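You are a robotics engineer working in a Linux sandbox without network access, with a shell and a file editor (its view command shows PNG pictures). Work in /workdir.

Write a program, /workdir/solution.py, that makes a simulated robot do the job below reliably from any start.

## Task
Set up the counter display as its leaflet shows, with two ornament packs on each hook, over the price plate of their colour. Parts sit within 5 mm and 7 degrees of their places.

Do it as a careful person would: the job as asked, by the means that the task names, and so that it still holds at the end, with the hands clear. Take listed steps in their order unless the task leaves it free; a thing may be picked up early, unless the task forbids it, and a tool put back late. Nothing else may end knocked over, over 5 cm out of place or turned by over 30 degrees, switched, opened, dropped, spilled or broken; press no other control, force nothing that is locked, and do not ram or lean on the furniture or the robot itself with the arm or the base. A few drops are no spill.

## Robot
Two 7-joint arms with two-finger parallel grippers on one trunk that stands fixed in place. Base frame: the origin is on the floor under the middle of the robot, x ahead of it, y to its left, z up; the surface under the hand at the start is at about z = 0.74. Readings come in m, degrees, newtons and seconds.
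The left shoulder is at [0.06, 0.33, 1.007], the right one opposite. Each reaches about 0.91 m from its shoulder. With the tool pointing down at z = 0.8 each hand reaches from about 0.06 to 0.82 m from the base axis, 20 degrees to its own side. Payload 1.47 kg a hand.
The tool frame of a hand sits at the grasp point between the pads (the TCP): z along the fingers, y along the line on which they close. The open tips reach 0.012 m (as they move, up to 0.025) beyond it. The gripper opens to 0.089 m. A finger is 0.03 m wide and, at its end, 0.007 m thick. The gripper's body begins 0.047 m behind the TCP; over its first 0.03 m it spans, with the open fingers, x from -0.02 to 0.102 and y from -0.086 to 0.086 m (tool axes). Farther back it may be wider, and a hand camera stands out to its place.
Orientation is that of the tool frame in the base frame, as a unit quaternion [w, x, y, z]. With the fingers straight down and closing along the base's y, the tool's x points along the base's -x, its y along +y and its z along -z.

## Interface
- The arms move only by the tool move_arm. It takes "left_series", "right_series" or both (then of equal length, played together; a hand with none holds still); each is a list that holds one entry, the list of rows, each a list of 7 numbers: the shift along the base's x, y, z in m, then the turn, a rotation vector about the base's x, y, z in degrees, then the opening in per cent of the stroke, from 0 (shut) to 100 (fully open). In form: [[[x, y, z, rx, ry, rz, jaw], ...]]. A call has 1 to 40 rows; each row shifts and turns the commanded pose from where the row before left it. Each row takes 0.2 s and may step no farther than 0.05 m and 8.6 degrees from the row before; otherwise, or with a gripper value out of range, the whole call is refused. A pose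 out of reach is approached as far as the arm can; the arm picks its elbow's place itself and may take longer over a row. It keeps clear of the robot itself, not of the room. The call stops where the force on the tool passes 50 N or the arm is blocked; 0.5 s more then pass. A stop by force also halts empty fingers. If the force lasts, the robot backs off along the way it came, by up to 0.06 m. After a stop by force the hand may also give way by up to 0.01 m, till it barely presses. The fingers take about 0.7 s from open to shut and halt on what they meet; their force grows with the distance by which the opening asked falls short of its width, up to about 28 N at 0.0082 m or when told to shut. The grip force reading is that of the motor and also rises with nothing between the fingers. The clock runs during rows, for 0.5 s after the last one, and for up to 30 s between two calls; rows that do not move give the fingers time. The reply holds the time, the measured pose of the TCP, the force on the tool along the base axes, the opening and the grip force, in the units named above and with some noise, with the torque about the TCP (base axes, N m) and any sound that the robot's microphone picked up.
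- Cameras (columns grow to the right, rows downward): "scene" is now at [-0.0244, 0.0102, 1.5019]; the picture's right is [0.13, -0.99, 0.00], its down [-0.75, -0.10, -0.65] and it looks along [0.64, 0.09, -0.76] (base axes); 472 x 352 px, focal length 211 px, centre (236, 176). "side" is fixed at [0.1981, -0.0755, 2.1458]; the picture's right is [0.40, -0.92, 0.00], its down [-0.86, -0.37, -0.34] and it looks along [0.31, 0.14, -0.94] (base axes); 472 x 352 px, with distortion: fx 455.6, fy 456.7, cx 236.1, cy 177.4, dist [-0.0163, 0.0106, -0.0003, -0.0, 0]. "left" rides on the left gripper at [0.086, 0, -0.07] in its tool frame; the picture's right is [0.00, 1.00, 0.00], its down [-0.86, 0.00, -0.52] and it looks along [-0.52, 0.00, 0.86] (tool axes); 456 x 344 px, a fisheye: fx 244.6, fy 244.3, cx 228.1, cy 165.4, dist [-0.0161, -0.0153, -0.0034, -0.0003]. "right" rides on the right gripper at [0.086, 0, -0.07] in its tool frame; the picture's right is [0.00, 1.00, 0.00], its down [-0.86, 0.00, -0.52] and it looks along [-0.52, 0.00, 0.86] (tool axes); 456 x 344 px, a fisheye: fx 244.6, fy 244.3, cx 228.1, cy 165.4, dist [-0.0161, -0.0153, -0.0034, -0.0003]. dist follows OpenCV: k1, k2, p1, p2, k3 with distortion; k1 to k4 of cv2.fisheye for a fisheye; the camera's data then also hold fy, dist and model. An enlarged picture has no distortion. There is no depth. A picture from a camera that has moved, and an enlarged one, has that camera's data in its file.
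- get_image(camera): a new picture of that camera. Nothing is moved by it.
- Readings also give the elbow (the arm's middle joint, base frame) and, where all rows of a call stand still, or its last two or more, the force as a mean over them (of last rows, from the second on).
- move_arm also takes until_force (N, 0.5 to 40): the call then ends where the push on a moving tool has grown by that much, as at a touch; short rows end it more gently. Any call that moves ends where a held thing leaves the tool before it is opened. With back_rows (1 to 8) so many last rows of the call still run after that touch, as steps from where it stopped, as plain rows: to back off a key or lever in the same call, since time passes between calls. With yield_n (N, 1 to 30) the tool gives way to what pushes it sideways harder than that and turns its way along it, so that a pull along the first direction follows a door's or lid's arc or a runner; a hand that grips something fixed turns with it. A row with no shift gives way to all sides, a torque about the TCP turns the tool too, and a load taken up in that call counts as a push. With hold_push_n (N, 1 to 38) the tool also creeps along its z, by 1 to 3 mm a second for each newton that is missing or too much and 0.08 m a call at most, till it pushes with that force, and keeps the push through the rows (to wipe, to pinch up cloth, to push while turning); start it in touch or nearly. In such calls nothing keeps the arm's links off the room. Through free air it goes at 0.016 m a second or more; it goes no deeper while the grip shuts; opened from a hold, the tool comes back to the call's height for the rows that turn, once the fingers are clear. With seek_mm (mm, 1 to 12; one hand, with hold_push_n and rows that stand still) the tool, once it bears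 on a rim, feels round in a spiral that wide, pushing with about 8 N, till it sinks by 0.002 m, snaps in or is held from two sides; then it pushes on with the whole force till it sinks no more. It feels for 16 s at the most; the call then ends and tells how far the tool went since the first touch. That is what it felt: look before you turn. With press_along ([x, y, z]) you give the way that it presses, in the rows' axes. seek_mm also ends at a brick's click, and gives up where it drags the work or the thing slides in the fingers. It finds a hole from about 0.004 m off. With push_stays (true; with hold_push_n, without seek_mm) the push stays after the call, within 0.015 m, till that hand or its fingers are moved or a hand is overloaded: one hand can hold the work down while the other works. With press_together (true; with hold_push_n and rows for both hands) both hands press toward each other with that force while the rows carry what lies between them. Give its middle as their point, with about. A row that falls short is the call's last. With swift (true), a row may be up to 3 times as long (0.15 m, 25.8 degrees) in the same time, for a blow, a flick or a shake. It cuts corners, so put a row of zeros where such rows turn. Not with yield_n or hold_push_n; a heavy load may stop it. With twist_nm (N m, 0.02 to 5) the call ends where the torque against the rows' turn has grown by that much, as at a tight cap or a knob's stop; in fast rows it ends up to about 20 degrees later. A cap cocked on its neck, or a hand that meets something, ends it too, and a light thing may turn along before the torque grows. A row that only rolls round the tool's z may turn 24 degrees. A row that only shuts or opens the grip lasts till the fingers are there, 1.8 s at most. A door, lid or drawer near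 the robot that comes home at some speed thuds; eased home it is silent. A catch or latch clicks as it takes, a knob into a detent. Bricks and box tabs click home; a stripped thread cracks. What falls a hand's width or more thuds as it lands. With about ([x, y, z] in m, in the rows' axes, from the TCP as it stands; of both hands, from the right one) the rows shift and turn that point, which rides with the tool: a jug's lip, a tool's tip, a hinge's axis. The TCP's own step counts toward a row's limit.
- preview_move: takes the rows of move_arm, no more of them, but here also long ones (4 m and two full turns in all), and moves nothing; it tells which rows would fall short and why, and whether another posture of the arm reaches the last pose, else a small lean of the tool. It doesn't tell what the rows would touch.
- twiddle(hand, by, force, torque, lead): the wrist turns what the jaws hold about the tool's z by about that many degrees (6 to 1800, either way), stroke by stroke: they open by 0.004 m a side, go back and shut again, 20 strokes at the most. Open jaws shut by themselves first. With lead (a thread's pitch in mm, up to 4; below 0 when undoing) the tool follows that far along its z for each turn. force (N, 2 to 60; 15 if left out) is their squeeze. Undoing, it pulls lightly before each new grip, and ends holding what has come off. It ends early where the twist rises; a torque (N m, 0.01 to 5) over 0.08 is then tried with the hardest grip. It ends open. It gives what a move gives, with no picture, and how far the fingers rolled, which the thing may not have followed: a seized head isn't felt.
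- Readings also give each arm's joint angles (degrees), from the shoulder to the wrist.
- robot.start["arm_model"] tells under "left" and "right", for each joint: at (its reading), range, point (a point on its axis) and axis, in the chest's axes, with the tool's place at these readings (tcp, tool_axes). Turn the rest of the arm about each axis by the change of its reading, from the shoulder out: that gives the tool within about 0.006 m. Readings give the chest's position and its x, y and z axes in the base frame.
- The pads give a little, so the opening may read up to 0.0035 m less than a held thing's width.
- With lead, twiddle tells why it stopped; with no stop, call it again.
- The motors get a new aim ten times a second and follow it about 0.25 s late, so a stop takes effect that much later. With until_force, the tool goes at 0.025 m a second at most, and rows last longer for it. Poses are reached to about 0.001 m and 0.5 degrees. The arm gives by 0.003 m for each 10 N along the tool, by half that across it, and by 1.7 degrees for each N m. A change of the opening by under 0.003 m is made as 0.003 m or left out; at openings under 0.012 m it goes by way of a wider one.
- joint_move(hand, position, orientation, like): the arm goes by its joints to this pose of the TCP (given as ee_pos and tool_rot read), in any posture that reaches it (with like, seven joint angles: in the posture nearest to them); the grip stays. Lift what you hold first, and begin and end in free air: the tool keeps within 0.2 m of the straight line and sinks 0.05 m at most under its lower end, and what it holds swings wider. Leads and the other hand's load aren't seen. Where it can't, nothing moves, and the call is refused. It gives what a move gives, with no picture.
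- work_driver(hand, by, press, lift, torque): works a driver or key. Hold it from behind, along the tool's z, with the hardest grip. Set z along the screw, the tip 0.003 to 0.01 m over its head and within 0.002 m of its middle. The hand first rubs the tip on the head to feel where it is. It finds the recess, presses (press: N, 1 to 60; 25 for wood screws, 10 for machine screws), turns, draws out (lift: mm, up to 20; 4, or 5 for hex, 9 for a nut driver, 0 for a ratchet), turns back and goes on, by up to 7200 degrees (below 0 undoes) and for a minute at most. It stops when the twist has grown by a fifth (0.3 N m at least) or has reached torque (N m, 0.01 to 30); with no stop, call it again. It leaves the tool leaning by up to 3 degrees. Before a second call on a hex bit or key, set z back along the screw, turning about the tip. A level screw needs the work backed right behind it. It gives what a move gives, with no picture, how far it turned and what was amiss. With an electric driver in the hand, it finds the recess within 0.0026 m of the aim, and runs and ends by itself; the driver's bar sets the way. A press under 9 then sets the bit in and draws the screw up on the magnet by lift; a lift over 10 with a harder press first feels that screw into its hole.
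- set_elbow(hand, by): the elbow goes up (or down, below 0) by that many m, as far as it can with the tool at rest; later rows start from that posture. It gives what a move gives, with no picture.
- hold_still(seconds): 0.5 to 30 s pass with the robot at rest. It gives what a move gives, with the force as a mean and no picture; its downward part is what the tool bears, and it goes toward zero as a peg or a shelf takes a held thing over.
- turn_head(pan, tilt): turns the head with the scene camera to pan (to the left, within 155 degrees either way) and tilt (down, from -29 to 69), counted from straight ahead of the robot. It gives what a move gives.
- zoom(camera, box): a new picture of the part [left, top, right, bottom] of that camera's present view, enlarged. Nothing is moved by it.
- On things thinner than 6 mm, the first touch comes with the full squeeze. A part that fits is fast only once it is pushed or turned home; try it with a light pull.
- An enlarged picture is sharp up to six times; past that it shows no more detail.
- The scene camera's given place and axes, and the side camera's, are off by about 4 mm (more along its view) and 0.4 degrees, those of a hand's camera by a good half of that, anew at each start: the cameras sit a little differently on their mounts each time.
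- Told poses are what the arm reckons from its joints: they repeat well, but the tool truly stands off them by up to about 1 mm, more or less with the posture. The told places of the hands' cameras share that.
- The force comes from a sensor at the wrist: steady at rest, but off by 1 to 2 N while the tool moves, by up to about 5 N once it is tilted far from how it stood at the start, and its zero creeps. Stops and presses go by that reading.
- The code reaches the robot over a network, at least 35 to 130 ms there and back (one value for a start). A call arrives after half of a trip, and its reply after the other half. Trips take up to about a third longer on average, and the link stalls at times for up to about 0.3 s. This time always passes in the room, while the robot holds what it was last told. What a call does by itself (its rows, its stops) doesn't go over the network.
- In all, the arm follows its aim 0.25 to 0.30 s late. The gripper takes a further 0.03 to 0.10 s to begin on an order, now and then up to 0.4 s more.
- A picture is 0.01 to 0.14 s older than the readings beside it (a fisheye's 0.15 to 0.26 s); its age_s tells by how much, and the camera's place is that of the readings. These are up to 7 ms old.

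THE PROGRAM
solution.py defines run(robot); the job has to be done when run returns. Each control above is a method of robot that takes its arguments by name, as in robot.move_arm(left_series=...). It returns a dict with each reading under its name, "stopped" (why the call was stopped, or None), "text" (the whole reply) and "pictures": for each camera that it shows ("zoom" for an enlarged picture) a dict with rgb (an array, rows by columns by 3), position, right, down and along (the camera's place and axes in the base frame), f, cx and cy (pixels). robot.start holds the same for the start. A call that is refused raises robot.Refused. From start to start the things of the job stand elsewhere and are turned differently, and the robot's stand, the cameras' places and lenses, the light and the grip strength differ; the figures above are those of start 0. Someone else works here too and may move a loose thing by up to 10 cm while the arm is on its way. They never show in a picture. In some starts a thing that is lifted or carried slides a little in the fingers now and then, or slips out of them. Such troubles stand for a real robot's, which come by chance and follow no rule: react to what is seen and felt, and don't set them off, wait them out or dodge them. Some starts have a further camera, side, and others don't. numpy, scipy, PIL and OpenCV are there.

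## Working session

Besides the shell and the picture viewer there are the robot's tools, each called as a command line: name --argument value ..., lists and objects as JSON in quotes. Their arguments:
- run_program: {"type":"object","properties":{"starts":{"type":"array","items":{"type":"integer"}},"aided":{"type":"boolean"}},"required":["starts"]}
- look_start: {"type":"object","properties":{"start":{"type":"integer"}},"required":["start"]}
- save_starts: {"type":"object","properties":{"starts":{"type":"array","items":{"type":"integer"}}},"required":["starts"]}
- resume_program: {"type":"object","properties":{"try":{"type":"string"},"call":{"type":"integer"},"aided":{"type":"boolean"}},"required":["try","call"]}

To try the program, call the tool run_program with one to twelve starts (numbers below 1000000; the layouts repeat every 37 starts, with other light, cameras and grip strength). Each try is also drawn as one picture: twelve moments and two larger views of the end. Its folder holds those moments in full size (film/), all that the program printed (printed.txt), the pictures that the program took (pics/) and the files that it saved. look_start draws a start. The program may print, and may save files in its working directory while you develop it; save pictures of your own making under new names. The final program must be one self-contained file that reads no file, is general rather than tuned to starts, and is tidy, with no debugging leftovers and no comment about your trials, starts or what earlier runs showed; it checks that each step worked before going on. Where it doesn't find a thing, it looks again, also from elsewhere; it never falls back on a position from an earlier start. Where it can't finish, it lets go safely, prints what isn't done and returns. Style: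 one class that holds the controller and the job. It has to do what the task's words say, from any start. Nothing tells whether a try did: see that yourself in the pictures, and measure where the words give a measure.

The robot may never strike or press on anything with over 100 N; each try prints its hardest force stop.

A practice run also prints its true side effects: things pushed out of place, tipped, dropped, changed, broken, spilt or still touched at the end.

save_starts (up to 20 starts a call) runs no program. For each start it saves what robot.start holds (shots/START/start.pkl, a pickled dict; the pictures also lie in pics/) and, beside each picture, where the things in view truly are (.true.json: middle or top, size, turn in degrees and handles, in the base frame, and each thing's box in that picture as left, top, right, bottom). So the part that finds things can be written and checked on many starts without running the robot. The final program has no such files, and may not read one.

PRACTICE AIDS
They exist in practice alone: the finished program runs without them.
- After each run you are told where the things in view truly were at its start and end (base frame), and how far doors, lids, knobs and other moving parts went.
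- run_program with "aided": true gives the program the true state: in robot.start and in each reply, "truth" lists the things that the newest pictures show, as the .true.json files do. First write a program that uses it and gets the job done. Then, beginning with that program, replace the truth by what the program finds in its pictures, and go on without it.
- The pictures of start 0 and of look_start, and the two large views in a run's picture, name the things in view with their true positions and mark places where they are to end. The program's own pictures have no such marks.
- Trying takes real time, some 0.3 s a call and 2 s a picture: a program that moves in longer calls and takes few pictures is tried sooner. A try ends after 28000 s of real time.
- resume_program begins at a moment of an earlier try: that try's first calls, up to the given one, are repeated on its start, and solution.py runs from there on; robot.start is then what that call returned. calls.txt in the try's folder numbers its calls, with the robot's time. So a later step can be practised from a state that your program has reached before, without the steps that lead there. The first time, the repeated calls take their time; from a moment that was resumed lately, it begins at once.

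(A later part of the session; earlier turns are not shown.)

```bash
cd /workdir/dev; sed -n 1,330p p4.py
```

```text
    # ------------------------------------------------------------------ moving

    def note(self, reply):
        """Take in a reply; what the hands hold goes with them."""
        self.reading = reply
        for hand, load in self.loads.items():
            if load:
                load.pose = self.tool(hand) @ load.grip
        return reply["stopped"]

    def glide(self, hand, poses, step=25.0, **options):
        """Move the tool in straight lines through some poses; tells why it stopped short, if it did."""
        rows, aim = [], self.aims[hand]
        for pose in poses:
            move = difference(aim, pose)
            count = int(max(norm(move[:3]), 4 * norm(move[3:])) / step) + 1
            rows += [[*move[:3] / 1000 / count, *move[3:] / count, 100 * self.jaws[hand] / STROKE]] * count
            aim = pose
        for first in range(0, len(rows), 40):
            series = {hand + "_series": [np.array(rows[first:first + 40]).tolist()]}
            stopped = self.note(self.robot.move_arm(**series, **options))
            if stopped:
                break
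        missed = norm(difference(self.tool(hand), aim)) > 7
        self.aims[hand] = self.tool(hand) if stopped or missed else aim
        self.check_load(hand)
        return stopped or ("out of reach" if missed else None)

    def go(self, hand, *poses, **options):
        """Move the tool where nothing should be in its way."""
        stopped = self.glide(hand, poses, **options)
        if stopped:
            raise Setback(f"the {hand} arm stopped: {stopped}")

    def grip(self, hand, opening):
        self.jaws[hand] = float(np.clip(opening, 0, STROKE))
        rows = [[0, 0, 0, 0, 0, 0, 100 * self.jaws[hand] / STROKE]] * 2
        self.note(self.robot.move_arm(**{hand + "_series": [rows]}))

    def holds(self, hand, width):
        return abs(self.opening(hand) - width + 1) < 3 and self.opening(hand) > self.jaws[hand] + 0.7

    def check_load(self, hand):
        load = self.loads[hand]
        if load and not self.holds(hand, load.width):
            self.loads[hand] = None
            self.forget(load)
            raise Setback(f"the {load.kind} slipped out of the {hand} hand")

    def swing(self, hand, joints):
        tool = self.links(hand, joints)[3]
        try:
            stopped = self.note(self.robot.joint_move(
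                hand=hand, position=(tool[:3, 3] / 1000).tolist(), like=joints.tolist(),
                orientation=np.roll(Rotation.from_matrix(tool[:3, :3]).as_quat(), 1).tolist()))
        except self.robot.Refused:
            between = np.linspace(self.joints(hand), joints, 8)[1:]
            stopped = self.glide(hand, self.links(hand, between)[3])
        self.aims[hand] = self.tool(hand)
        self.check_load(hand)
        if stopped or abs(self.joints(hand) - joints)[3:].max() > 30:
            raise Setback(f"the {hand} arm did not reach its posture: {stopped or 'it took another'}")

    def travel(self, hand, goal, joints):
        """Take the tool round all obstacles to a pose, with the arm in a posture."""
        self.clear(hand)
        route = self.route(hand, self.way_out(hand, goal, joints)[1])
        for a, b in zip(route, route[1:]):
            for posture in np.linspace(a, b, int(norm((b - a) * JOINT_WEIGHTS) / 70) + 2)[1:]:
                self.swing(hand, posture)
        if norm(difference(self.tool(hand), goal)) > 2:
            self.go(hand, goal, step=10, until_force=10)

    def park(self, hand):
        if abs(self.joints(hand) - PARKED).max() > 15:
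            self.travel(hand, self.links(hand, PARKED)[3], PARKED)

    def observe(self, hand, groups, others=(), **options):
        """Bring a hand's camera to where it sees some groups of points; tells whether it could."""
        tool, joints = self.vantage(hand, groups, others, **options)
        if tool is None:
            return False
        if self.jaws[hand] < 60:
            self.clear(hand)
            self.grip(hand, 70)
        self.travel(hand, tool, joints)
        self.note(self.robot.hold_still(seconds=0.5))
        return True

    def clear(self, hand):
        """Take a hand out of a tight place."""
        gate = self.way_out(hand, self.tool(hand), self.joints(hand))[0]
        if norm(difference(self.tool(hand), gate)) > 1:
            self.go(hand, gate, step=15)

    # ---------------------------------------------------------------- surveying

    def get_bearings(self):
        """Find the work top and the base, learn from the base how the cameras truly sit, and find the rest."""
        for hand in SIDES:
            self.swing(hand, PARKED)
        self.things = []
        for pan in (3, -12, 18):
            if not self.things:
                panorama = self.panorama(pan)
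                self.find(panorama, [panorama], "leaflet", "white", 1, lambda spots: spots[:, 0] > 450)
        if not self.things:
            raise Setback("the leaflet is not found")
        self.map_top(panorama)
        self.clutter = grid(np.arange(*AREA[0], 25), np.arange(*AREA[1], 25), [TABLE + 160])
        leaflet, base = self.things[0], self.find_base(panorama)
        close_ups, overviews = [], []
        for hand in SIDES:
            close_ups += self.close_ups(hand, base, 25, distances=(290, 340, 400))
            overviews += self.overviews(hand)
        self.settle(close_ups, base, 24, 2)
        self.fit(close_ups, [self.on_top(base)], 12, mounts=tuple(SIDES))
        self.fit([panorama], [self.on_top(base, 0)], 25, mounts=("scene",))
        self.recognise([panorama], leaflet, 20)
        self.map_top(panorama)
        self.search([panorama, *overviews], INVENTORY)
        self.fit([panorama, *overviews, *close_ups], [self.on_top(thing) for thing in self.things[1:]], 3,
                 mounts=tuple(self.mounts))
        self.map_clutter(panorama)
        self.look_further([panorama, *overviews])

    def find_base(self, panorama):
        """Find the base in a panorama, or else with the cameras of the hands."""
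        self.search([panorama], INVENTORY[:1])
        for hand in SIDES:
            if not self.all("base"):
                self.withdraw()
                self.search(self.overviews(hand), INVENTORY[:1])
        if not self.all("base"):
            raise Setback("the base is not found")
        return self.all("base")[0]

    def close_ups(self, hand, thing, margin, detail=None, **options):
        """Pictures of a thing from three sides, chosen to show it or a detail of it."""
        pictures, edges = [], edges_of(SimpleNamespace(pose=thing.pose, shape=detail or thing.shape))
        for _ in range(3):
            if self.observe(hand, [edges], [picture.pose[:3, 3] for picture in pictures], **options):
                pictures.append(self.photograph(hand, extent_of(thing), margin))
        return pictures

    def overviews(self, hand, others=()):
        """Wide pictures from above of the near and the far part of a hand's half of the work top."""
        spots = grid(np.arange(*AREA[0], 40), np.arange(*AREA[1], 40), [TABLE + 10])
        spots = spots[self.over_top(spots, 20)]
        spots = spots[SIDES[hand] * (spots[:, 1] - self.all("leaflet")[0].pose[1, 3]) > -40]
        pictures = []
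        for part in np.array_split(spots, 2):
            marks = np.c_[self.chance.permutation(part), unit(self.chance.normal(size=part.shape))]
            if self.observe(hand, [marks], others, distances=(450, 520), lowest=54):
                pictures.append(self.mosaic(hand, np.array([-0.8, -0.72]), np.array([0.8, 0.3]), (3, 2)))
        self.park(hand)
        return pictures

    def look_round(self, thing, margin, detail=None):
        """Pictures of a supposed thing from some sides, by the nearer hand if it can take them."""
        pictures = []
        self.things.append(thing)
        try:
            for hand in self.nearer_first(thing):
                if len(pictures) < 2:
                    self.park(OTHER[hand])
                    pictures += self.close_ups(hand, thing, margin, detail, lowest=28)
        finally:
            self.things = self.things[:-1]
        return pictures

    def look_further(self, pictures):
        """Follow up what may be a missing part: in some pictures, then round where it was, and then all over."""
        for entry in self.missing():
            self.track_down(pictures, *entry, least=0.5)
            if entry in self.missing() and entry in self.last_seen:
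                supposed = make(*entry, shift(*self.last_seen[entry][:2], TABLE + FLOOR))
                self.track_down([pictures[0], *self.look_round(supposed, 120)], *entry, least=0.35)
        for hand in SIDES:
            if self.missing():
                self.park(OTHER[hand])
                eyes = [picture.pose[:3, 3] for picture in pictures if picture.camera == hand]
                fresh = [pictures[0], *self.overviews(hand, eyes)]
                for entry in self.missing():
                    self.track_down(fresh, *entry, least=0.2)

    def track_down(self, pictures, kind, colour, least):
        """Examine the likeliest things that may be a missing part, until none of its kind and colour is missing."""
        leads = [lead for source, attitude in product(pictures, resting(kind))
                 for lead in self.suggest(source, pictures, kind, colour, attitude, self.in_room, 4)]

        def promise(lead):
            spot = middle_of(lead[1])
            distance = norm((spot - self.last_seen.get((kind, colour), spot))[:2])
            return lead[0] - np.clip(distance - 150, 0, 300) / 1000 - 0.25 * self.letdowns(spot)

        for _ in range(3):
            leads = [lead for lead in leads if not self.overlaps(pictures[0], lead[1]) and promise(lead) > least]
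            if leads and (kind, colour) in self.missing():
                self.examine(make(kind, colour, max(leads, key=promise)[1].pose))

    def letdowns(self, spot):
        return sum(norm(spot - other) < 30 for other in self.false_leads)

    def examine(self, thing):
        """Look closely at what may be a part, and take it for one if it is."""
        spot, pictures = middle_of(thing), self.look_round(thing, 50)
        needed = max(CREDIBLE, SURE.get(thing.kind, 0) - 0.07 * self.letdowns(spot))
        if len(pictures) < 2 or self.pin_down(pictures, thing) < needed or self.overlaps(pictures[0], thing):
            return self.false_leads.append(spot)
        self.orient(pictures, thing)
        if thing.kind in MARKS and thing.trust < 15:
            self.orient(self.look_round(thing, 30, MARKS[thing.kind]), thing)
        elif thing.kind == "plate":
            self.read_plate(pictures, thing)
        self.lay(thing)
        thing.strayed = True
        self.things.append(thing)

    def adopt(self, pictures):
        """Fill those open places in which a missing part shows."""
        for kind, key in self.open_places():
            if (kind, self.colour_for(kind, key)) not in self.missing():
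                return
            thing = make(kind, self.colour_for(kind, key), self.seat(kind, key)[0], key)
            if self.merit(pictures, thing, self.fit(pictures, [self.play_of(thing)], 5)[0]) < CREDIBLE + 0.1:
                return
            self.things.append(thing)

    def take_stock(self):
        """See that all is where it was; find again what is not."""
        for hand in SIDES:
            if self.loads[hand]:
                self.bring(hand, self.resting_place(hand), DESCENT)
            else:
                self.park(hand)
        pictures = [self.panorama()]
        self.check_loose(pictures, self.all("base"))
        if not self.all("base"):
            self.find_base(pictures[0])
        self.check_built(pictures, self.built())
        self.check_loose(pictures, [thing for thing in self.things if thing.kind not in ("leaflet", "base")])
        self.search(pictures, [entry for entry in INVENTORY if entry[0] not in GRIPS])
        self.adopt(pictures)
        if self.missing():
            self.withdraw()
            self.look_further(pictures)

    def check_loose(self, pictures, things):
        """Forget those of some things that are not in the display and no longer show; tells whether all do."""
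        gone = []
        for thing in things:
            if thing.place is None and not any(thing is load for load in self.loads.values()):
                pose, merit = thing.pose, self.recognise(pictures, thing, 4)
                if merit < CREDIBLE:
                    thing.pose = pose
                    gone += [thing] * bool(merit < 0.4 and thing.seen > 0.25)
        self.forget(*gone)
        return not gone

    def forget(self, *gone):
        """Strike some things off, together with the parts of the display that they bore."""
        for place in PLACES:
            part = self.holder(*place)
            if part and any(bearer is other for bearer in self.seat(*place)[2] for other in gone if other.place is not None):
                gone += (part,)
        self.things = [thing for thing in self.things if not any(thing is other for other in gone)]
        self.last_seen.update({(thing.kind, thing.colour): middle_of(thing) for thing in gone})

    # -------------------------------------------------------- handling a part

    def look_at(self, hand, thing):
        """Measure a loose thing and its neighbours with the camera of the hand that is about to take it."""
        close_up, wide = (self.photograph(hand, extent_of(thing), margin) for margin in (22, 90))
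        if self.recognise([close_up], thing, 14, swing=12) < 0.5:
            self.forget(thing)
            raise Setback(f"the {thing.kind} is not where it was")
        self.orient([close_up], thing)
        near = [other for other in self.things if other.kind in GRIPS and other is not thing
                and norm(other.pose[:3, 3] - thing.pose[:3, 3]) < 130]
        if not self.check_loose([wide], near):
            raise Setback(f"something near the {thing.kind} has moved")

    def feel_down(self, hand, tool, width):
        """Bring the fingers round a flat thing, so low that they just clear its support once they are shut."""
        self.go(hand, tool @ shift(z=15 - STANDOFF), shift(z=8) @ tool, step=6, until_force=5)
        self.glide(hand, [shift(z=-7) @ tool], step=0.8, until_force=1.5)
        growth = tip_depth(width) - tip_depth(self.opening(hand))
        self.go(hand, shift(z=0.4 - growth * tool[2, 2]) @ self.tool(hand))

    def pick(self, plan):
        """Pick a part up, unless a close look shows that the plan no longer fits it."""
        hand, thing = plan.hand, plan.thing
        self.park(OTHER[hand])
        self.clear(hand)
        self.grip(hand, plan.width + 2 * self.slack())
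        planned = thing.pose @ plan.frame
        self.travel(hand, planned @ shift(z=-STANDOFF), self.stations(hand, planned, LIFT * UP)[2])
        self.look_at(hand, thing)
        tool = thing.pose @ plan.frame
        if norm(difference(planned, tool)) > 7:
            return
        if np.ptp(extent_of(thing)[:, 2]) < 12:
            self.feel_down(hand, tool, plan.width)
        else:
            self.go(hand, tool @ shift(z=15 - STANDOFF), tool, step=6, until_force=5)
        self.grip(hand, plan.width - 3 if thing.kind == "pack" else 0)
        if not self.holds(hand, plan.width):
            self.grip(hand, plan.width + 2 * self.slack())
            self.go(hand, tool @ shift(z=-STANDOFF), step=10)
            self.forget(thing)
            raise Setback(f"the {hand} hand missed the {thing.kind}")
        thing.grip, thing.width, self.loads[hand] = inverse(self.tool(hand)) @ thing.pose, plan.width, thing
        thing.grip[1, 3], thing.tries = inverse(plan.frame)[1, 3], 0
        self.go(hand, shift(z=max(LIFT, DEPTHS.get(thing.kind, 0) + HOVER)) @ tool, step=5)

    def drag(self, plan):
        """Draw a thing along its support with the shut fingers."""
        hand = plan.hand
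        self.park(OTHER[hand])
        self.clear(hand)
        self.grip(hand, 0)
        self.travel(hand, plan.tool @ shift(z=-STANDOFF), plan.joints)
        self.go(hand, shift(z=5) @ plan.tool, step=6, until_force=5)
        self.glide(hand, [shift(z=-3) @ plan.tool], step=1, until_force=2)
        self.glide(hand, [shift(*plan.move) @ self.tool(hand)], step=4, hold_push_n=4, press_along=[0, 0, -1])
        plan.thing.pose, self.aims[hand] = shift(*plan.move) @ plan.thing.pose, self.tool(hand)
        above = shift(z=5) @ self.tool(hand)
        self.go(hand, above, above @ shift(z=-STANDOFF), step=6, until_force=8)
```

```bash
cd /workdir/dev; sed -n 330,660p p4.py
```

```text
        self.go(hand, above, above @ shift(z=-STANDOFF), step=6, until_force=8)

    def bring(self, hand, target, path):
        """Carry a load to just before a path that leads to a pose; tells whether it got there."""
        load = self.loads[hand]
        tool = target @ inverse(load.grip)
        postures = self.stations(hand, tool, path[0])
        if postures is None:
            return False
        goal = shift(*path[0] + 6 * unit(path[0] - path[1])) @ tool
        if norm(difference(self.tool(hand), goal)) > 25:
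            self.park(OTHER[hand])
            self.travel(hand, *self.way_out(hand, goal, postures[1]))
        gate = self.aims[hand]
        if not self.glide(hand, [goal], step=5, until_force=4):
            return True
        self.go(hand, gate, step=10)
        if self.find_in_hand(hand, self.watch(hand, [edges_of(load)])) < 4:
            raise Setback(f"something is in the way of the {load.kind}")
        return False

    def watch(self, hand, groups):
        """The cameras that see the work of a hand, with the other hand brought to look if it can be."""
        other = OTHER[hand]
        if abs(self.joints(other) - PARKED).max() > 15 or self.observe(other, groups, [self.lens(hand).pose[:3, 3]]):
            return hand, other
        return hand, "scene"

    def in_hand(self, hand):
        """A load with the freedom that it has between the fingers; the thinner it is, the flatter it lies."""
        load = self.loads[hand]
        lean = min(0.7, load.width / 40)
        return load, self.tool(hand) @ shift(z=12), (2, 0.6, 2, lean, 2, lean)

    def find_in_hand(self, hand, cameras):
        """See how a load lies between the fingers; tells how far it has slid and turned, without end if unseen."""
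        load, tool = self.loads[hand], self.tool(hand)
        pictures = [self.photograph(camera, extent_of(load), 25) for camera in cameras]
        pictures = [picture for picture in pictures if picture]
        pivot = self.in_hand(hand)[1]
        turns = pivot @ turn("y", around(40, min(3.0, 110 / load.shape.radius))) @ inverse(pivot) @ load.pose
        moves = grid(around(20, 2), around(2, 2), around(20, 2))
        screens = [self.screens(picture, [load]) for picture in pictures]
        scores = self.sweep(pictures, load.shape, turns, moves @ tool[:3, :3].T, 2.5, screens)
        k, m = np.unravel_index(scores.argmax(), scores.shape)
        if scores.max() > 1.2 * scores[len(turns) // 2, norm(moves) < 3.5].max():
            load.pose = shift(*tool[:3, :3] @ (moves[m] * (1, 0, 1))) @ turns[k]
        if self.fit(pictures, [self.in_hand(hand)], 4, play=1.2)[0] < 0.45:
            load.pose = tool @ load.grip
            return np.inf
        slide = norm(difference(inverse(load.grip), inverse(load.pose) @ tool))
        if slide > 3.5:
            load.grip = inverse(tool) @ load.pose
        load.pose = tool @ load.grip
        return slide

    def let_go(self, hand):
        self.go(hand, self.tool(hand))
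        load, self.loads[hand] = self.loads[hand], None
        self.grip(hand, max(14, load.width + 2 * PLACE_SLACK))
        self.go(hand, self.aims[hand] @ shift(z=-STANDOFF), step=6, until_force=8)

    def lower(self, hand):
        """Lower a load until it meets something, and leave it there."""
        height = extent_of(self.loads[hand])[:, 2].min() - TABLE
        self.glide(hand, [shift(z=-height - 5) @ self.tool(hand)], step=1.5, until_force=2.5)
        self.let_go(hand)

    def stand(self, hand, target):
        """Stand a load on the work top."""
        load = self.loads[hand]
        if self.bring(hand, target, DESCENT):
            self.find_in_hand(hand, self.watch(hand, [edges_of(load)]))
            self.go(hand, shift(z=12) @ target @ inverse(load.grip), step=4, until_force=5)
            self.lower(hand)
            load.pose = target
            self.look_at(hand, load)

    # ------------------------------------------------------------- assembling

    @staticmethod
    def play_of(thing):
        """A thing of the display with the freedom that it has in its place."""
        pivot, play = PLAY[thing.kind]
        return thing, thing.pose @ shift(z=pivot), play

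    @staticmethod
    def joins(load, bearers):
        """Where a load will meet what bears it: for each joint, the edges of both that are nearest."""
        groups, (spots, radius) = (edges_of(load), edges_of(*bearers)), JOINS[load.kind]
        distances = [[norm(group[:, :3] - spot) for group in groups] for spot in apply(load.pose, spots)]
        return [[group[far < far.min() + radius] for group, far in zip(groups, pair)] for pair in distances]

    def built(self):
        """The base and the parts of the display, each set square in its place."""
        parts = [self.holder(*place) for place in PLACES if self.holder(*place)]
        for part in parts:
            part.pose = self.due(part)
        return self.all("base") + parts

    def due(self, thing):
        """The pose that a part of the display should have."""
        return min(self.variants(thing.kind, self.seat(thing.kind, thing.place)[0]),
                   key=lambda pose: norm(difference(pose, thing.pose)))

    def measure(self, hand, bearers, cameras):
        """Measure a load against what is to bear it."""
        load, parts = self.loads[hand], self.built()
        parts = bearers + [part for part in parts[:4] if not any(part is bearer for bearer in bearers)]
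        pictures = [self.photograph(camera, np.vstack(join)[:, :3], 10)
                    for join, camera in product(self.joins(load, bearers), cameras)]
        pictures += [self.photograph(camera, extent_of(load, *bearers), 25) for camera in cameras]
        members = [self.in_hand(hand), *map(self.play_of, parts)]
        pictures = [picture for picture in pictures if picture]
        if self.fit(pictures, members, 6, play=1.0)[:1 + len(bearers)].min() < 0.5:
            raise Setback(f"the {load.kind} and its place do not show as they should")
        self.orient(pictures, load)
        load.grip = inverse(self.tool(hand)) @ load.pose

    def aim(self, plan, key, offset=(0, 0, 0), dither=np.eye(4)):
        """The pose of the tool that has its load at an offset from its place."""
        kind = plan.thing.kind
        target = self.variants(kind, self.seat(kind, key)[0])[plan.variant]
        return shift(*offset) @ target @ dither @ inverse(plan.thing.grip)

    def insert(self, plan, key, cameras):
        """Feel for the mouth of a seat, in a spiral round where it was seen; tells whether the load went home."""
        hand, kind, home = plan.hand, plan.thing.kind, self.aim(plan, key)[2, 3]
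        depth, phase = DEPTHS[kind], self.chance.uniform(0, 2 * np.pi)
        for attempt in range(PROBES):
            angle = phase + 2.4 * attempt
            x, y, yaw = np.sqrt(attempt) * np.array([np.cos(angle), np.sin(angle), np.sin(3 * angle)]) * FUMBLE[kind]
            tool = self.aim(plan, key, dither=shift(x, y) @ turn("z", yaw))
            self.go(hand, shift(z=depth + 3) @ tool, step=3, until_force=5)
            self.aims[hand] = self.tool(hand)
            heights = [*np.arange(depth + 2.4, max(ENTERED[kind], depth - 7), -0.6), -1.5]
            self.glide(hand, shift(z=np.array(heights)) @ tool, step=1.5, until_force=1.5)
            entered = self.tool(hand)[2, 3] - home < ENTERED[kind]
            if entered and self.push_home(hand, tool, cameras):
                return True
            height = depth + (2 * HOVER if entered or attempt == PROBES - 1 else 4.5)
            self.go(hand, shift(z=home + height - self.tool(hand)[2, 3]) @ self.tool(hand), step=4)
            if entered:
                break
        return False

    def push_home(self, hand, home, cameras):
        """Push a load down its seat until the tool is at a pose, and rock it if it binds; tells whether it went."""
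        load = self.loads[hand]
        if self.tool(hand)[2, 3] > home[2, 3] + 1:
            self.glide(hand, [shift(z=-2) @ home], step=1.0, until_force=7)
        if self.tool(hand)[2, 3] < home[2, 3] + 2:
            return True
        for force in (5, 7, 9):
            spread = force / 5 * np.repeat((0.5, 60 / load.shape.radius), 3) * (1, 1, 0, 1, 1, 1)
            rocking = [load.pose @ twist(six) @ inverse(load.grip) for six in self.chance.normal(0, spread, (16, 6))]
            self.aims[hand] = self.tool(hand)
            self.glide(hand, [*rocking, self.tool(hand)], hold_push_n=force, press_along=[0, 0, -1])
            self.aims[hand] = shift(z=-0.3 * force) @ self.tool(hand)
            if self.find_in_hand(hand, cameras) > 6:
                break
            if load.pose[2, 3] < (home @ load.grip)[2, 3] + 2:
                return True
        return False

    def thread(self, plan, key, cameras):
        """Lead a pack along the rod of its hook; tells whether it went, which it has not if the rod has turned it."""
        hand, stations = plan.hand, [self.aim(plan, key, offset) for offset in self.seat("pack", key)[1]]
        self.aims[hand], threaded = self.tool(hand), False
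        try:
            threaded = (not self.glide(hand, stations[:-1], step=3, until_force=2)
                        and self.find_in_hand(hand, cameras) < 6)
        finally:
            if not threaded:
                passed = norm((self.tool(hand) - stations[0])[:3, 3])
                self.go(hand, *[pose for pose in stations[::-1] if norm((pose - stations[0])[:3, 3]) <= passed], step=3)
        if threaded:
            self.glide(hand, stations[-1:], step=1, until_force=1.5)
        return threaded

    def install(self, plan, key):
        """Try to bring the part that a hand holds into its place, and see that it sits there."""
        hand, thing = plan.hand, plan.thing
        _, path, bearers = self.seat(thing.kind, key)
        thing.tries += 1
        if not self.bring(hand, plan.target, path):
            return
        cameras = self.watch(hand, [group for join in self.joins(thing, bearers) for group in join])
        if self.find_in_hand(hand, cameras) > 6:
            return
        self.go(hand, self.aim(plan, key, self.seat(thing.kind, key)[1][0]), step=4, until_force=3)
        self.note(self.robot.hold_still(seconds=0.5))
        self.measure(hand, bearers, cameras)
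        if norm(difference(self.tool(hand), self.aim(plan, key, self.seat(thing.kind, key)[1][0]))) > 7:
            return
        if (self.thread if thing.kind == "pack" else self.insert)(plan, key, cameras):
            thing.place = key
            self.let_go(hand)
            pictures = [self.photograph(camera, extent_of(thing), 20) for camera in cameras]
            pictures = [picture for picture in pictures if picture]
            if not self.check_built(pictures, [thing, *bearers]):
                raise Setback(f"the {thing.kind} has not stayed in its place")
            self.orient(pictures, thing)
            if thing.kind != "pack" and (np.array(self.misfit(thing)) > (4, 7)).any():
                thing.place = None
                raise Setback(f"the {thing.kind} sits askew")

    def misfit(self, thing):
        """How far a part is from its place: the distance of its middle, and the angle."""
        middle = shift(*thing.shape.middle)
        error = difference(self.due(thing) @ middle, thing.pose @ middle)
        return norm(error[:3]), norm(error[3:])

    def check_built(self, pictures, parts):
        """Reopen the places whose parts, among some, no longer show there; tells whether there are none."""
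        shares = self.fit(pictures, [self.play_of(part) for part in parts], 6, play=1.0)
        gone = [part for part, share in zip(parts, shares) if part.place is not None and share < 0.35 and part.seen > 0.3]
        self.forget(*gone)
        return not gone

    def inspect(self):
        """Look the whole display over; tells whether all its parts are there."""
        parts = self.built()
        hand = "left" if parts[0].pose[1, 3] > 0 else "right"
        self.park(OTHER[hand])
        seeing = self.observe(hand, [edges_of(part) for part in parts[1:]], distances=(300, 370))
        pictures = [self.photograph(hand, extent_of(*parts), 20)] if seeing else []
        self.park(hand)
        return self.check_built([*pictures, self.photograph("scene", extent_of(*parts), 20)], parts)

    # --------------------------------------------------------------------- job

    def fill(self, kind, key):
        """Take the next step towards filling a place of the display."""
        held = [load for load in self.loads.values() if load]
        if held and not any(held[0] is part and part.tries < TRIES_A_GRIP for part in self.loose(kind, key)):
            return self.withdraw()
        parts = held or [part for part in self.loose(kind, key) if part.strayed] or self.loose(kind, key)
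        if not parts:
            raise Setback(f"no {kind} is found")
        pose, path, _ = self.seat(kind, key)
        for self.wary in (True, False):
            takings = [self.takings(part) for part in parts]
            plan = min((self.plan(option, pose, path) for option in takings), key=lambda option: option.cost)
            if plan.cost > (20 if held else 9):
                stopover = self.plan_stopover(min(takings, key=lambda option: option.costs.min()), pose, path)
                if stopover.cost < plan.cost:
                    return self.move_aside(stopover)
            if np.isfinite(plan.cost):
                break
        if np.isinf(plan.cost):
            for part in () if held else parts:
                plan = self.plan_drag(part)
                if plan:
                    self.drag(plan)
                self.forget(part)
            raise Setback(f"the {kind} could not be brought to its place from where it was")
        if not held:
            self.pick(plan)
        if self.loads[plan.hand]:
            self.install(plan, key)

    def move_aside(self, plan):
        if not self.loads[plan.hand]:
            self.pick(plan)
        if self.loads[plan.hand]:
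            self.stand(plan.hand, plan.target)

    def open_places(self):
        return [place for place in PLACES if not self.holder(*place)]

    def step(self):
        """Do the next thing that the job needs; tells whether the job is done."""
        if not self.open_places():
            return self.inspect()
        plan = None if any(self.loads.values()) else self.plan_ahead()
        if plan:
            self.move_aside(plan)
        else:
            self.fill(*self.open_places()[0])
        return False

    def withdraw(self):
        """Put down what is held, and park both hands."""
        for hand in SIDES:
            for _ in range(3):
                if self.loads[hand]:
                    self.stand(hand, self.resting_place(hand))
            if self.loads[hand]:
                self.lower(hand)
        for hand in SIDES:
            self.park(hand)

    def persist(self, action):
        """Try an action a few times; tells whether it worked."""
        for _ in range(3):
            try:
                action()
                return True
            except Setback as setback:
                print(f"Setback: {setback}.")
        return False

    def run(self):
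        if not self.persist(self.get_bearings):
            return print("Not done: nothing is set up, as the work place could not be made out.")
        steps, upset, done = Counter(), False, False
        while not done and max(steps.values(), default=0) < TRIES:
            steps[len(self.open_places())] += 1 + upset
            try:
                if upset:
                    self.take_stock()
                upset, done = False, self.step()
            except Setback as setback:
                print(f"Setback: {setback}.")
                upset = True
        if not self.persist(self.withdraw):
            print("Not done: the hands could not be taken clear.")
        for kind, key in self.open_places():
            print(f"Not done: the {kind} for place {key}.")
        print("The display is set up." if done else "The display is not finished.")


def run(robot):
    DisplayBuilder(robot).run()
```

```bash
cd /workdir/dev; sed -n 1,290p p2.py
```

```text
    # -------------------------------------------------------------- pictures

    def picture(self, camera, data):
        pose = shift(*1000 * np.array(data["position"]))
        pose[:3, :3] = Rotation.from_matrix(np.c_[data["right"], data["down"], data["along"]]).as_matrix()
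        arms = [(frame, boxes[:-3] if hand == camera else boxes) for hand in SIDES
                for frame, boxes in self.arm_solids(hand)[3 if hand == camera else 0:]]
        return SimpleNamespace(camera=camera, pose=pose, f=data["f"], centre=np.array([data["cx"], data["cy"]]),
                               size=np.array(data["rgb"].shape[1::-1]), maps={}, arms=arms,
                               fisheye=data["dist"] if data.get("model") == "fisheye" else None,
                               image=cv2.GaussianBlur(data["rgb"].astype(np.float32), (0, 0), 0.7))

    def viewpoint(self, picture):
        return picture.pose @ self.mounts[picture.camera]

    def lens(self, camera, tool=None):
        """A camera's plain view from where it is, or would be with the tool at a pose."""
        if camera in SIDES:
            self.lenses[camera].pose = (self.tool(camera) if tool is None else tool) @ self.eyes[camera]
        return self.lenses[camera]

    def project(self, picture, points):
        local = apply(inverse(self.viewpoint(picture)), points)
        if picture.fisheye is None:
            return picture.centre + picture.f * local[..., :2] / np.maximum(local[..., 2:], 1)
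        angle = np.arctan2(norm(local[..., :2]), local[..., 2]).clip(0, 1.2)
        angle = angle * np.polyval([*picture.fisheye[::-1], 1], angle ** 2)
        return picture.centre + picture.f * angle[..., None] * unit(local[..., :2])

    @staticmethod
    def in_frame(picture, pixels, border=4):
        return ((pixels > border) & (pixels < picture.size - border)).all(-1)

    def sample(self, picture, layer, points):
        """The values of a picture-sized array at the places where points show."""
        pixels = self.project(picture, points).clip(0, picture.size - 1).astype(int)
        return layer[pixels[..., 1], pixels[..., 0]]

    def photograph(self, camera, points, margin=0.0):
        """An enlarged picture of some points with a margin round them; None if they are out of view."""
        lens = self.lens(camera)
        pixels = self.project(lens, points)
        pad = margin * lens.f / norm(points - lens.pose[:3, 3]).min()
        low, high = (pixels.min(0) - pad).clip(0, lens.size), (pixels.max(0) + pad).clip(0, lens.size)
        if (high - low).min() < 8:
            return None
        half = np.minimum(np.maximum(high - low, lens.size / 6) if camera == "scene"
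                          else max(*(high - low), lens.size[0] / 6), lens.size) / 2
        middle = ((low + high) / 2).clip(half, lens.size - half)
        box = np.r_[middle - half, middle + half].tolist()
        return self.picture(camera, self.robot.zoom(camera=camera, box=box)["pictures"]["zoom"])

    def mosaic(self, camera, low, high, tiles):
        """A wide, sharp picture put together from enlarged ones, between two slopes of the line of sight."""
        view = self.viewpoint(self.lens(camera))

        def tile(low, high):
            return self.photograph(camera, apply(view, 500 * grid(*np.linspace(low, high, 3).T, [1])))

        def spread(picture):
            scale = whole.f / picture.f
            warp = np.c_[scale * np.eye(2), whole.centre - 0.5 - scale * (picture.centre - 0.5)]
            return cv2.warpAffine(picture.image, warp, tuple(map(int, whole.size)), flags=cv2.INTER_CUBIC,
                                  borderMode=cv2.BORDER_REPLICATE)

        coarse = tile(low, high)
        whole, cell = SimpleNamespace(**vars(coarse)), (high - low) / tiles
        whole.f = 450 / cell[0]
        width, height = np.rint(cell * whole.f).astype(int)
        whole.centre, whole.size = -low * whole.f, np.multiply((width, height), tiles)
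        whole.image = spread(coarse)
        for column, row in product(*map(range, tiles)):
            area = np.s_[row * height:(row + 1) * height, column * width:(column + 1) * width]
            part = spread(tile(low + cell * (column, row), low + cell * (column + 1, row + 1)))[area]
            exposure = cv2.GaussianBlur(whole.image[area], (0, 0), 30) / (cv2.GaussianBlur(part, (0, 0), 30) + 0.1)
            whole.image[area] = (part * exposure).clip(0, 255)
        return whole

    def panorama(self, pan=3):
        """The whole work top, as the scene camera shows it."""
        self.note(self.robot.turn_head(pan=pan, tilt=48))
        lens = self.lenses["scene"] = self.picture("scene", self.robot.get_image(camera="scene")["pictures"]["scene"])
        rim = [(x, s * y, z) for x, y, z in ((190, 440, TABLE), (450, 590, TABLE), (950, 590, 1020)) for s in (-1, 1)]
        slopes = (self.project(lens, rim).clip(0, lens.size) - lens.centre) / lens.f
        return self.mosaic("scene", slopes.min(0), slopes.max(0), (3, 3))

    def colours(self, picture):
        """Brightness, redness and blueness as logarithms, against the grey of the work top."""
        if "colours" not in picture.maps:
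            logs = np.log(cv2.GaussianBlur(picture.image, (0, 0), 0.8).clip(0) + 4)
            layers = np.dstack([logs[..., 1], logs[..., 0] - logs[..., 1], logs[..., 2] - logs[..., 1]])
            top = grid(np.arange(430, 760, 6), np.arange(-330, 480, 6), [TABLE])
            top = top[self.in_frame(picture, self.project(picture, top))]
            values = self.sample(picture, layers, top) if len(top) > 3000 else layers[::6, ::6].reshape(-1, 3)
            grey = values[norm(values[:, 1:]) < 0.25]
            picture.maps["colours"] = layers - np.median(grey if len(grey) else values, axis=0)
        return np.moveaxis(picture.maps["colours"], 2, 0)

    def tint(self, picture, name):
        """Where a picture has a colour."""
        light, red, blue = self.colours(picture)
        neutral = np.hypot(red, blue) < 0.16
        return {"red": (red > 0.4) & (blue > -0.3),
                "green": (red < -0.17) & (blue < -0.06),
                "blue": (blue - red > 0.2) & (blue > 0.03),
                "wood": (red > 0.08) & (red < 0.5) & (blue < -0.28),
                "dark": neutral & (light < -0.36),
                "pale": neutral & (light > -0.25),
                "white": neutral & (light > 0.12),
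                None: neutral}[name]

    # ------------------------------------------------------- matching shapes

    @staticmethod
    def hidden(points, eyes, solids):
        """Which points cannot be seen from an eye, or each from its own, past some solids."""
        result = np.zeros(len(points), bool)
        for pose, boxes in solids:
            view = inverse(pose)
            local = apply(view, points)
            rays = apply(view, eyes) - local
            rays[abs(rays) < 1e-9] = 1e-9
            todo = np.flatnonzero(~result)
            for group in (np.array([[boxes[:, 0].min(0), boxes[:, 1].max(0)]]), boxes):
                cuts = (group + [[0.03], [-0.03]] - local[todo, None, None]) / rays[todo, None, None]
                enter, leave = cuts.min(2).max(2), cuts.max(2).min(2)
                todo = todo[((leave > np.maximum(enter, 1e-3)) & (enter < 1)).any(1)]
            result[todo] = True
        return result

    def screens(self, picture, but=()):
        """The solids that may stand before something in a picture."""
        solids = [(thing.pose, thing.shape.boxes) for thing in self.things if not any(thing is x for x in but)]
        return solids + picture.arms

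    def outline(self, picture, form, pose, screens, count=None):
        """The visible edge samples of a shape: their places, pixels, normals in the picture, and weights."""
        eye, edges = self.viewpoint(picture)[:3, 3], form.edges[:count]
        points, directions = apply(pose, edges[:, :3]), edges[:, 3:6] @ pose[:3, :3].T
        points += edges[:, 6:7] * unit(np.cross(directions, points - eye))
        pixels = self.project(picture, points)
        seen = np.flatnonzero(self.in_frame(picture, pixels))
        seen = seen[~self.hidden(points[seen], eye, [(pose, form.boxes), *screens])]
        along = unit(self.project(picture, points[seen] + directions[seen]) - pixels[seen])
        return points[seen], pixels[seen], along[:, ::-1] * (-1, 1), edges[seen, 7]

    @staticmethod
    def edge_maps(picture, scale):
        """How well each pixel of the scaled picture suits an edge, in per cent, for eight directions of its normal."""
        if scale not in picture.maps:
            image = cv2.resize(picture.image, None, fx=scale, fy=scale, interpolation=cv2.INTER_AREA)
            image = 25 * np.sqrt(image.clip(0) + 10)
            dx, dy = cv2.Sobel(image, -1, 1, 0) / 8, cv2.Sobel(image, -1, 0, 1) / 8
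            even, odd = (dx * dx - dy * dy).mean(2), (2 * dx * dy).mean(2)
            power = np.hypot(even, odd) + 1e-6
            strength = power / (power + max(25 * np.median(power), 6))
            maps = []
            for angle in np.arange(8) * np.pi / 4:
                layer = strength * ((even * np.cos(angle) + odd * np.sin(angle)) / power).clip(0) ** 2
                layer = cv2.GaussianBlur(cv2.dilate(layer.astype(np.float32), np.ones((3, 3))), (0, 0), 0.8)
                maps.append(np.pad(100 * (layer - 0.7 * cv2.blur(layer, (21, 21))), 1).round().astype(np.int8))
            picture.maps[scale] = np.array(maps)
        return picture.maps[scale]

    def busy(self, picture, level, width):
        """Where a picture has an edge nearby."""
        edges = self.edge_maps(picture, 1).max(0)[1:-1, 1:-1] > level
        return cv2.dilate(edges.astype(np.uint8), np.ones((width, width))) > 0

    def sweep(self, pictures, form, turns, spots, step, screens, samples=260):
        """How well the edges of a shape match, for each orientation at each of some nearby spots."""
        middle = spots.mean(0)
        total, count = np.zeros((len(turns), len(spots))), np.full((len(turns), 1), 8.0)
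        for picture, solids in zip(pictures, screens):
            view = inverse(self.viewpoint(picture))
            distance = norm(apply(view, middle + turns[0, :3, 3]))
            scale = 2 ** min(0, round(2 * np.log2(3.5 * distance / (step * picture.f))) / 2)
            maps, offsets = self.edge_maps(picture, scale), ((spots - middle) @ view[:3, :3].T).astype(np.float32)
            for k, orientation in enumerate(turns):
                points, _, normals, _ = self.outline(picture, form, shift(*middle) @ orientation, solids, samples)
                channels = np.rint(np.arctan2(normals[:, 1], normals[:, 0]) * 8 / np.pi).astype(int) % 8
                local = apply(view, points).astype(np.float32)
                zoom = scale * picture.f / (local[:, 2] + offsets[:, 2:])
                u, v = (((local[:, i] + offsets[:, i, None]) * zoom + scale * picture.centre[i] + 1)
                        .clip(0, maps.shape[2 - i] - 1).astype(int) for i in (0, 1))
                total[k] += maps[channels, v, u].sum(1)
                count[k] += len(points)
        return total / count / 100

    def best_shift(self, picture, pixels, normals, weights, reach):
        """The shift in a picture, within a reach in pixels, that lays a whole outline best on edges."""
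        scale = 2 ** min(0, round(2 * np.log2(12 / reach)) / 2)
        maps, shifts = self.edge_maps(picture, scale), grid(*[around(reach * scale + 1, 1)] * 2)
        channels = np.rint(np.arctan2(normals[:, 1], normals[:, 0]) * 8 / np.pi).astype(int) % 8
        u, v = ((pixels * scale + 1 + shifts[:, None]).clip(0, np.array(maps.shape[:0:-1]) - 1).astype(int)).T
        scores = weights @ maps[channels[:, None], v, u] * (1 - 0.1 * (norm(shifts) / reach / scale) ** 2)
        lead = (scores - scores.max()) / weights.sum()
        near = (norm(shifts - shifts[scores.argmax()]) < 2.5) * np.exp(0.4 * lead)
        return near @ shifts / near.sum() / scale

    @staticmethod
    def nearest_edges(picture, pixels, normals, reach):
        """The offset, along each normal, and the strength of the best edge within reach."""
        if "noise" not in picture.maps:
            picture.maps["noise"] = np.median(norm(picture.image[:, 2:] - picture.image[:, :-2]))
        steps = np.arange(-np.ceil(reach) - 1.5, np.ceil(reach) + 1.6, 0.5)
        lines = pixels[:, None] - 0.5 + steps[:, None] * normals[:, None]
        profile = sum(cv2.remap(picture.image, (lines + k * normals[:, None, ::-1] * (-1, 1)).astype(np.float32),
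                                None, cv2.INTER_LINEAR, borderMode=cv2.BORDER_REPLICATE) for k in (-1.5, 0, 1.5)) / 3
        slope = norm(profile[:, 3:] - profile[:, :-3])
        before, here, after = slope[:, :-2], slope[:, 1:-1], slope[:, 2:]
        offsets = steps[2:-3] + 0.25
        merit = ((here >= before) & (here > after)) * np.sqrt(here) * np.exp(-1.2 * (offsets / reach) ** 2)
        best = np.arange(len(pixels)), merit.argmax(1)
        bend = np.minimum(before[best] - 2 * here[best] + after[best], -1e-6)
        offset = offsets[best[1]] + (0.25 * (before[best] - after[best]) / bend).clip(-0.5, 0.5)
        return offset, (merit[best] > 0) * here[best] / (picture.maps["noise"] + 1)

    def fit(self, pictures, members, reach, mounts=(), play=0.7):
        """Pull things onto the edges in some pictures; returns the share of each outline that is found.

        A member is a thing, a frame, and how far it may shift along and turn about that frame's axes.
        """
        things, starts = [member[0] for member in members], [member[0].pose for member in members]
        told = [picture.pose for picture in pictures]
        wobble = (play, play, play, 0.1, 0.1, 0.1)
        stands = [len(members) + [np.allclose(pose, other) for other in told].index(True) for pose in told]
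        spreads = 1e-3 + np.array([member[2] for member in members] + [wobble] * len(pictures)
                                  + [MOUNT_PLAY[camera == "scene"] for camera in mounts])
        state = np.zeros_like(spreads)
        for k, camera in enumerate(mounts):
            state[k - len(mounts)] = difference(np.eye(4), self.mounts[camera])

        def effect(frame, points, gradients):
            levers = np.radians(np.cross(points - frame[:3, 3], gradients))
            return np.c_[gradients @ frame[:3, :3], levers @ frame[:3, :3]]

        for stage, window in enumerate((reach, reach / 2, min(reach / 3, 1.5), 0.8, 0.6, 0.5)):
            rows, errors, weights, found = [], [], [], np.zeros((len(members), 2))
            for (j, picture), (i, (thing, frame, _)) in product(zip(stands, pictures), enumerate(members)):
                camera = self.viewpoint(picture)
                screens = self.screens(picture, [thing])
                points, pixels, normals, worth = self.outline(picture, thing.shape, thing.pose, screens)
                if len(points) < 5:
                    continue
                local = apply(inverse(camera), points)
                size = np.median(local[:, 2]) / picture.f
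                pixel_reach = max(2.0, window / size)
                if stage < 2:
                    offset = normals @ self.best_shift(picture, pixels, normals, worth, pixel_reach)
                    strength = np.full(len(points), 2.0)
                else:
                    offset, strength = self.nearest_edges(picture, pixels, normals, pixel_reach)
                gradients = np.c_[normals, -dot(normals, local[:, :2]) / local[:, 2]] @ camera[:3, :3].T
                row = np.zeros((len(points), *state.shape))
                row[:, i] = effect(frame, points, gradients)
                row[:, j] = -effect(picture.pose, points, gradients)
                if picture.camera in mounts:
                    row[:, mounts.index(picture.camera) - len(mounts)] = row[:, j]
                noise = np.hypot(0.3, 0.7 * size)
                rows.append(row.reshape(len(points), -1) / noise)
                errors.append(offset * local[:, 2] / picture.f / noise)
                tolerance = np.full(len(points), max(0.5, window / noise / 2))
                weights.append(np.c_[(strength / 3 - 0.3).clip(0, 1) * worth, tolerance])
                found[i] += worth[(strength > 1.8) & (abs(offset) < max(1.0, 0.45 / size))].sum(), worth.sum()
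            if not rows:
                break
            rows, errors, (trust, width) = np.vstack(rows), np.concatenate(errors), np.vstack(weights).T
            prior, change = spreads.ravel() ** -2, np.zeros(state.size)
            for _ in range(6):
                weight = trust / (1 + ((errors - rows @ change) / width) ** 2)
                change = np.linalg.solve(rows.T @ (weight[:, None] * rows) + np.diag(prior),
                                         rows.T @ (weight * errors) - prior * state.ravel())
            state += change.reshape(state.shape)
            for (thing, frame, _), start, six in zip(members, starts, state):
                thing.pose = frame @ twist(six) @ inverse(frame) @ start
            for picture, pose, six in zip(pictures, told, state[stands]):
                picture.pose = pose @ twist(six)
            for camera, six in zip(mounts, state[len(members) + len(pictures):]):
                self.mounts[camera] = twist(six)
        for picture, pose in zip(pictures, told):
            picture.fitted = picture.pose
            picture.pose = pose
        for thing, (good, visible) in zip(things, found):
            thing.seen = visible / len(thing.shape.edges)
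        return found[:, 0] / (found[:, 1] + 10)

    @staticmethod
    def on_top(thing, slack=5.0):
        """A thing that is free to slide and turn on what it stands on."""
```

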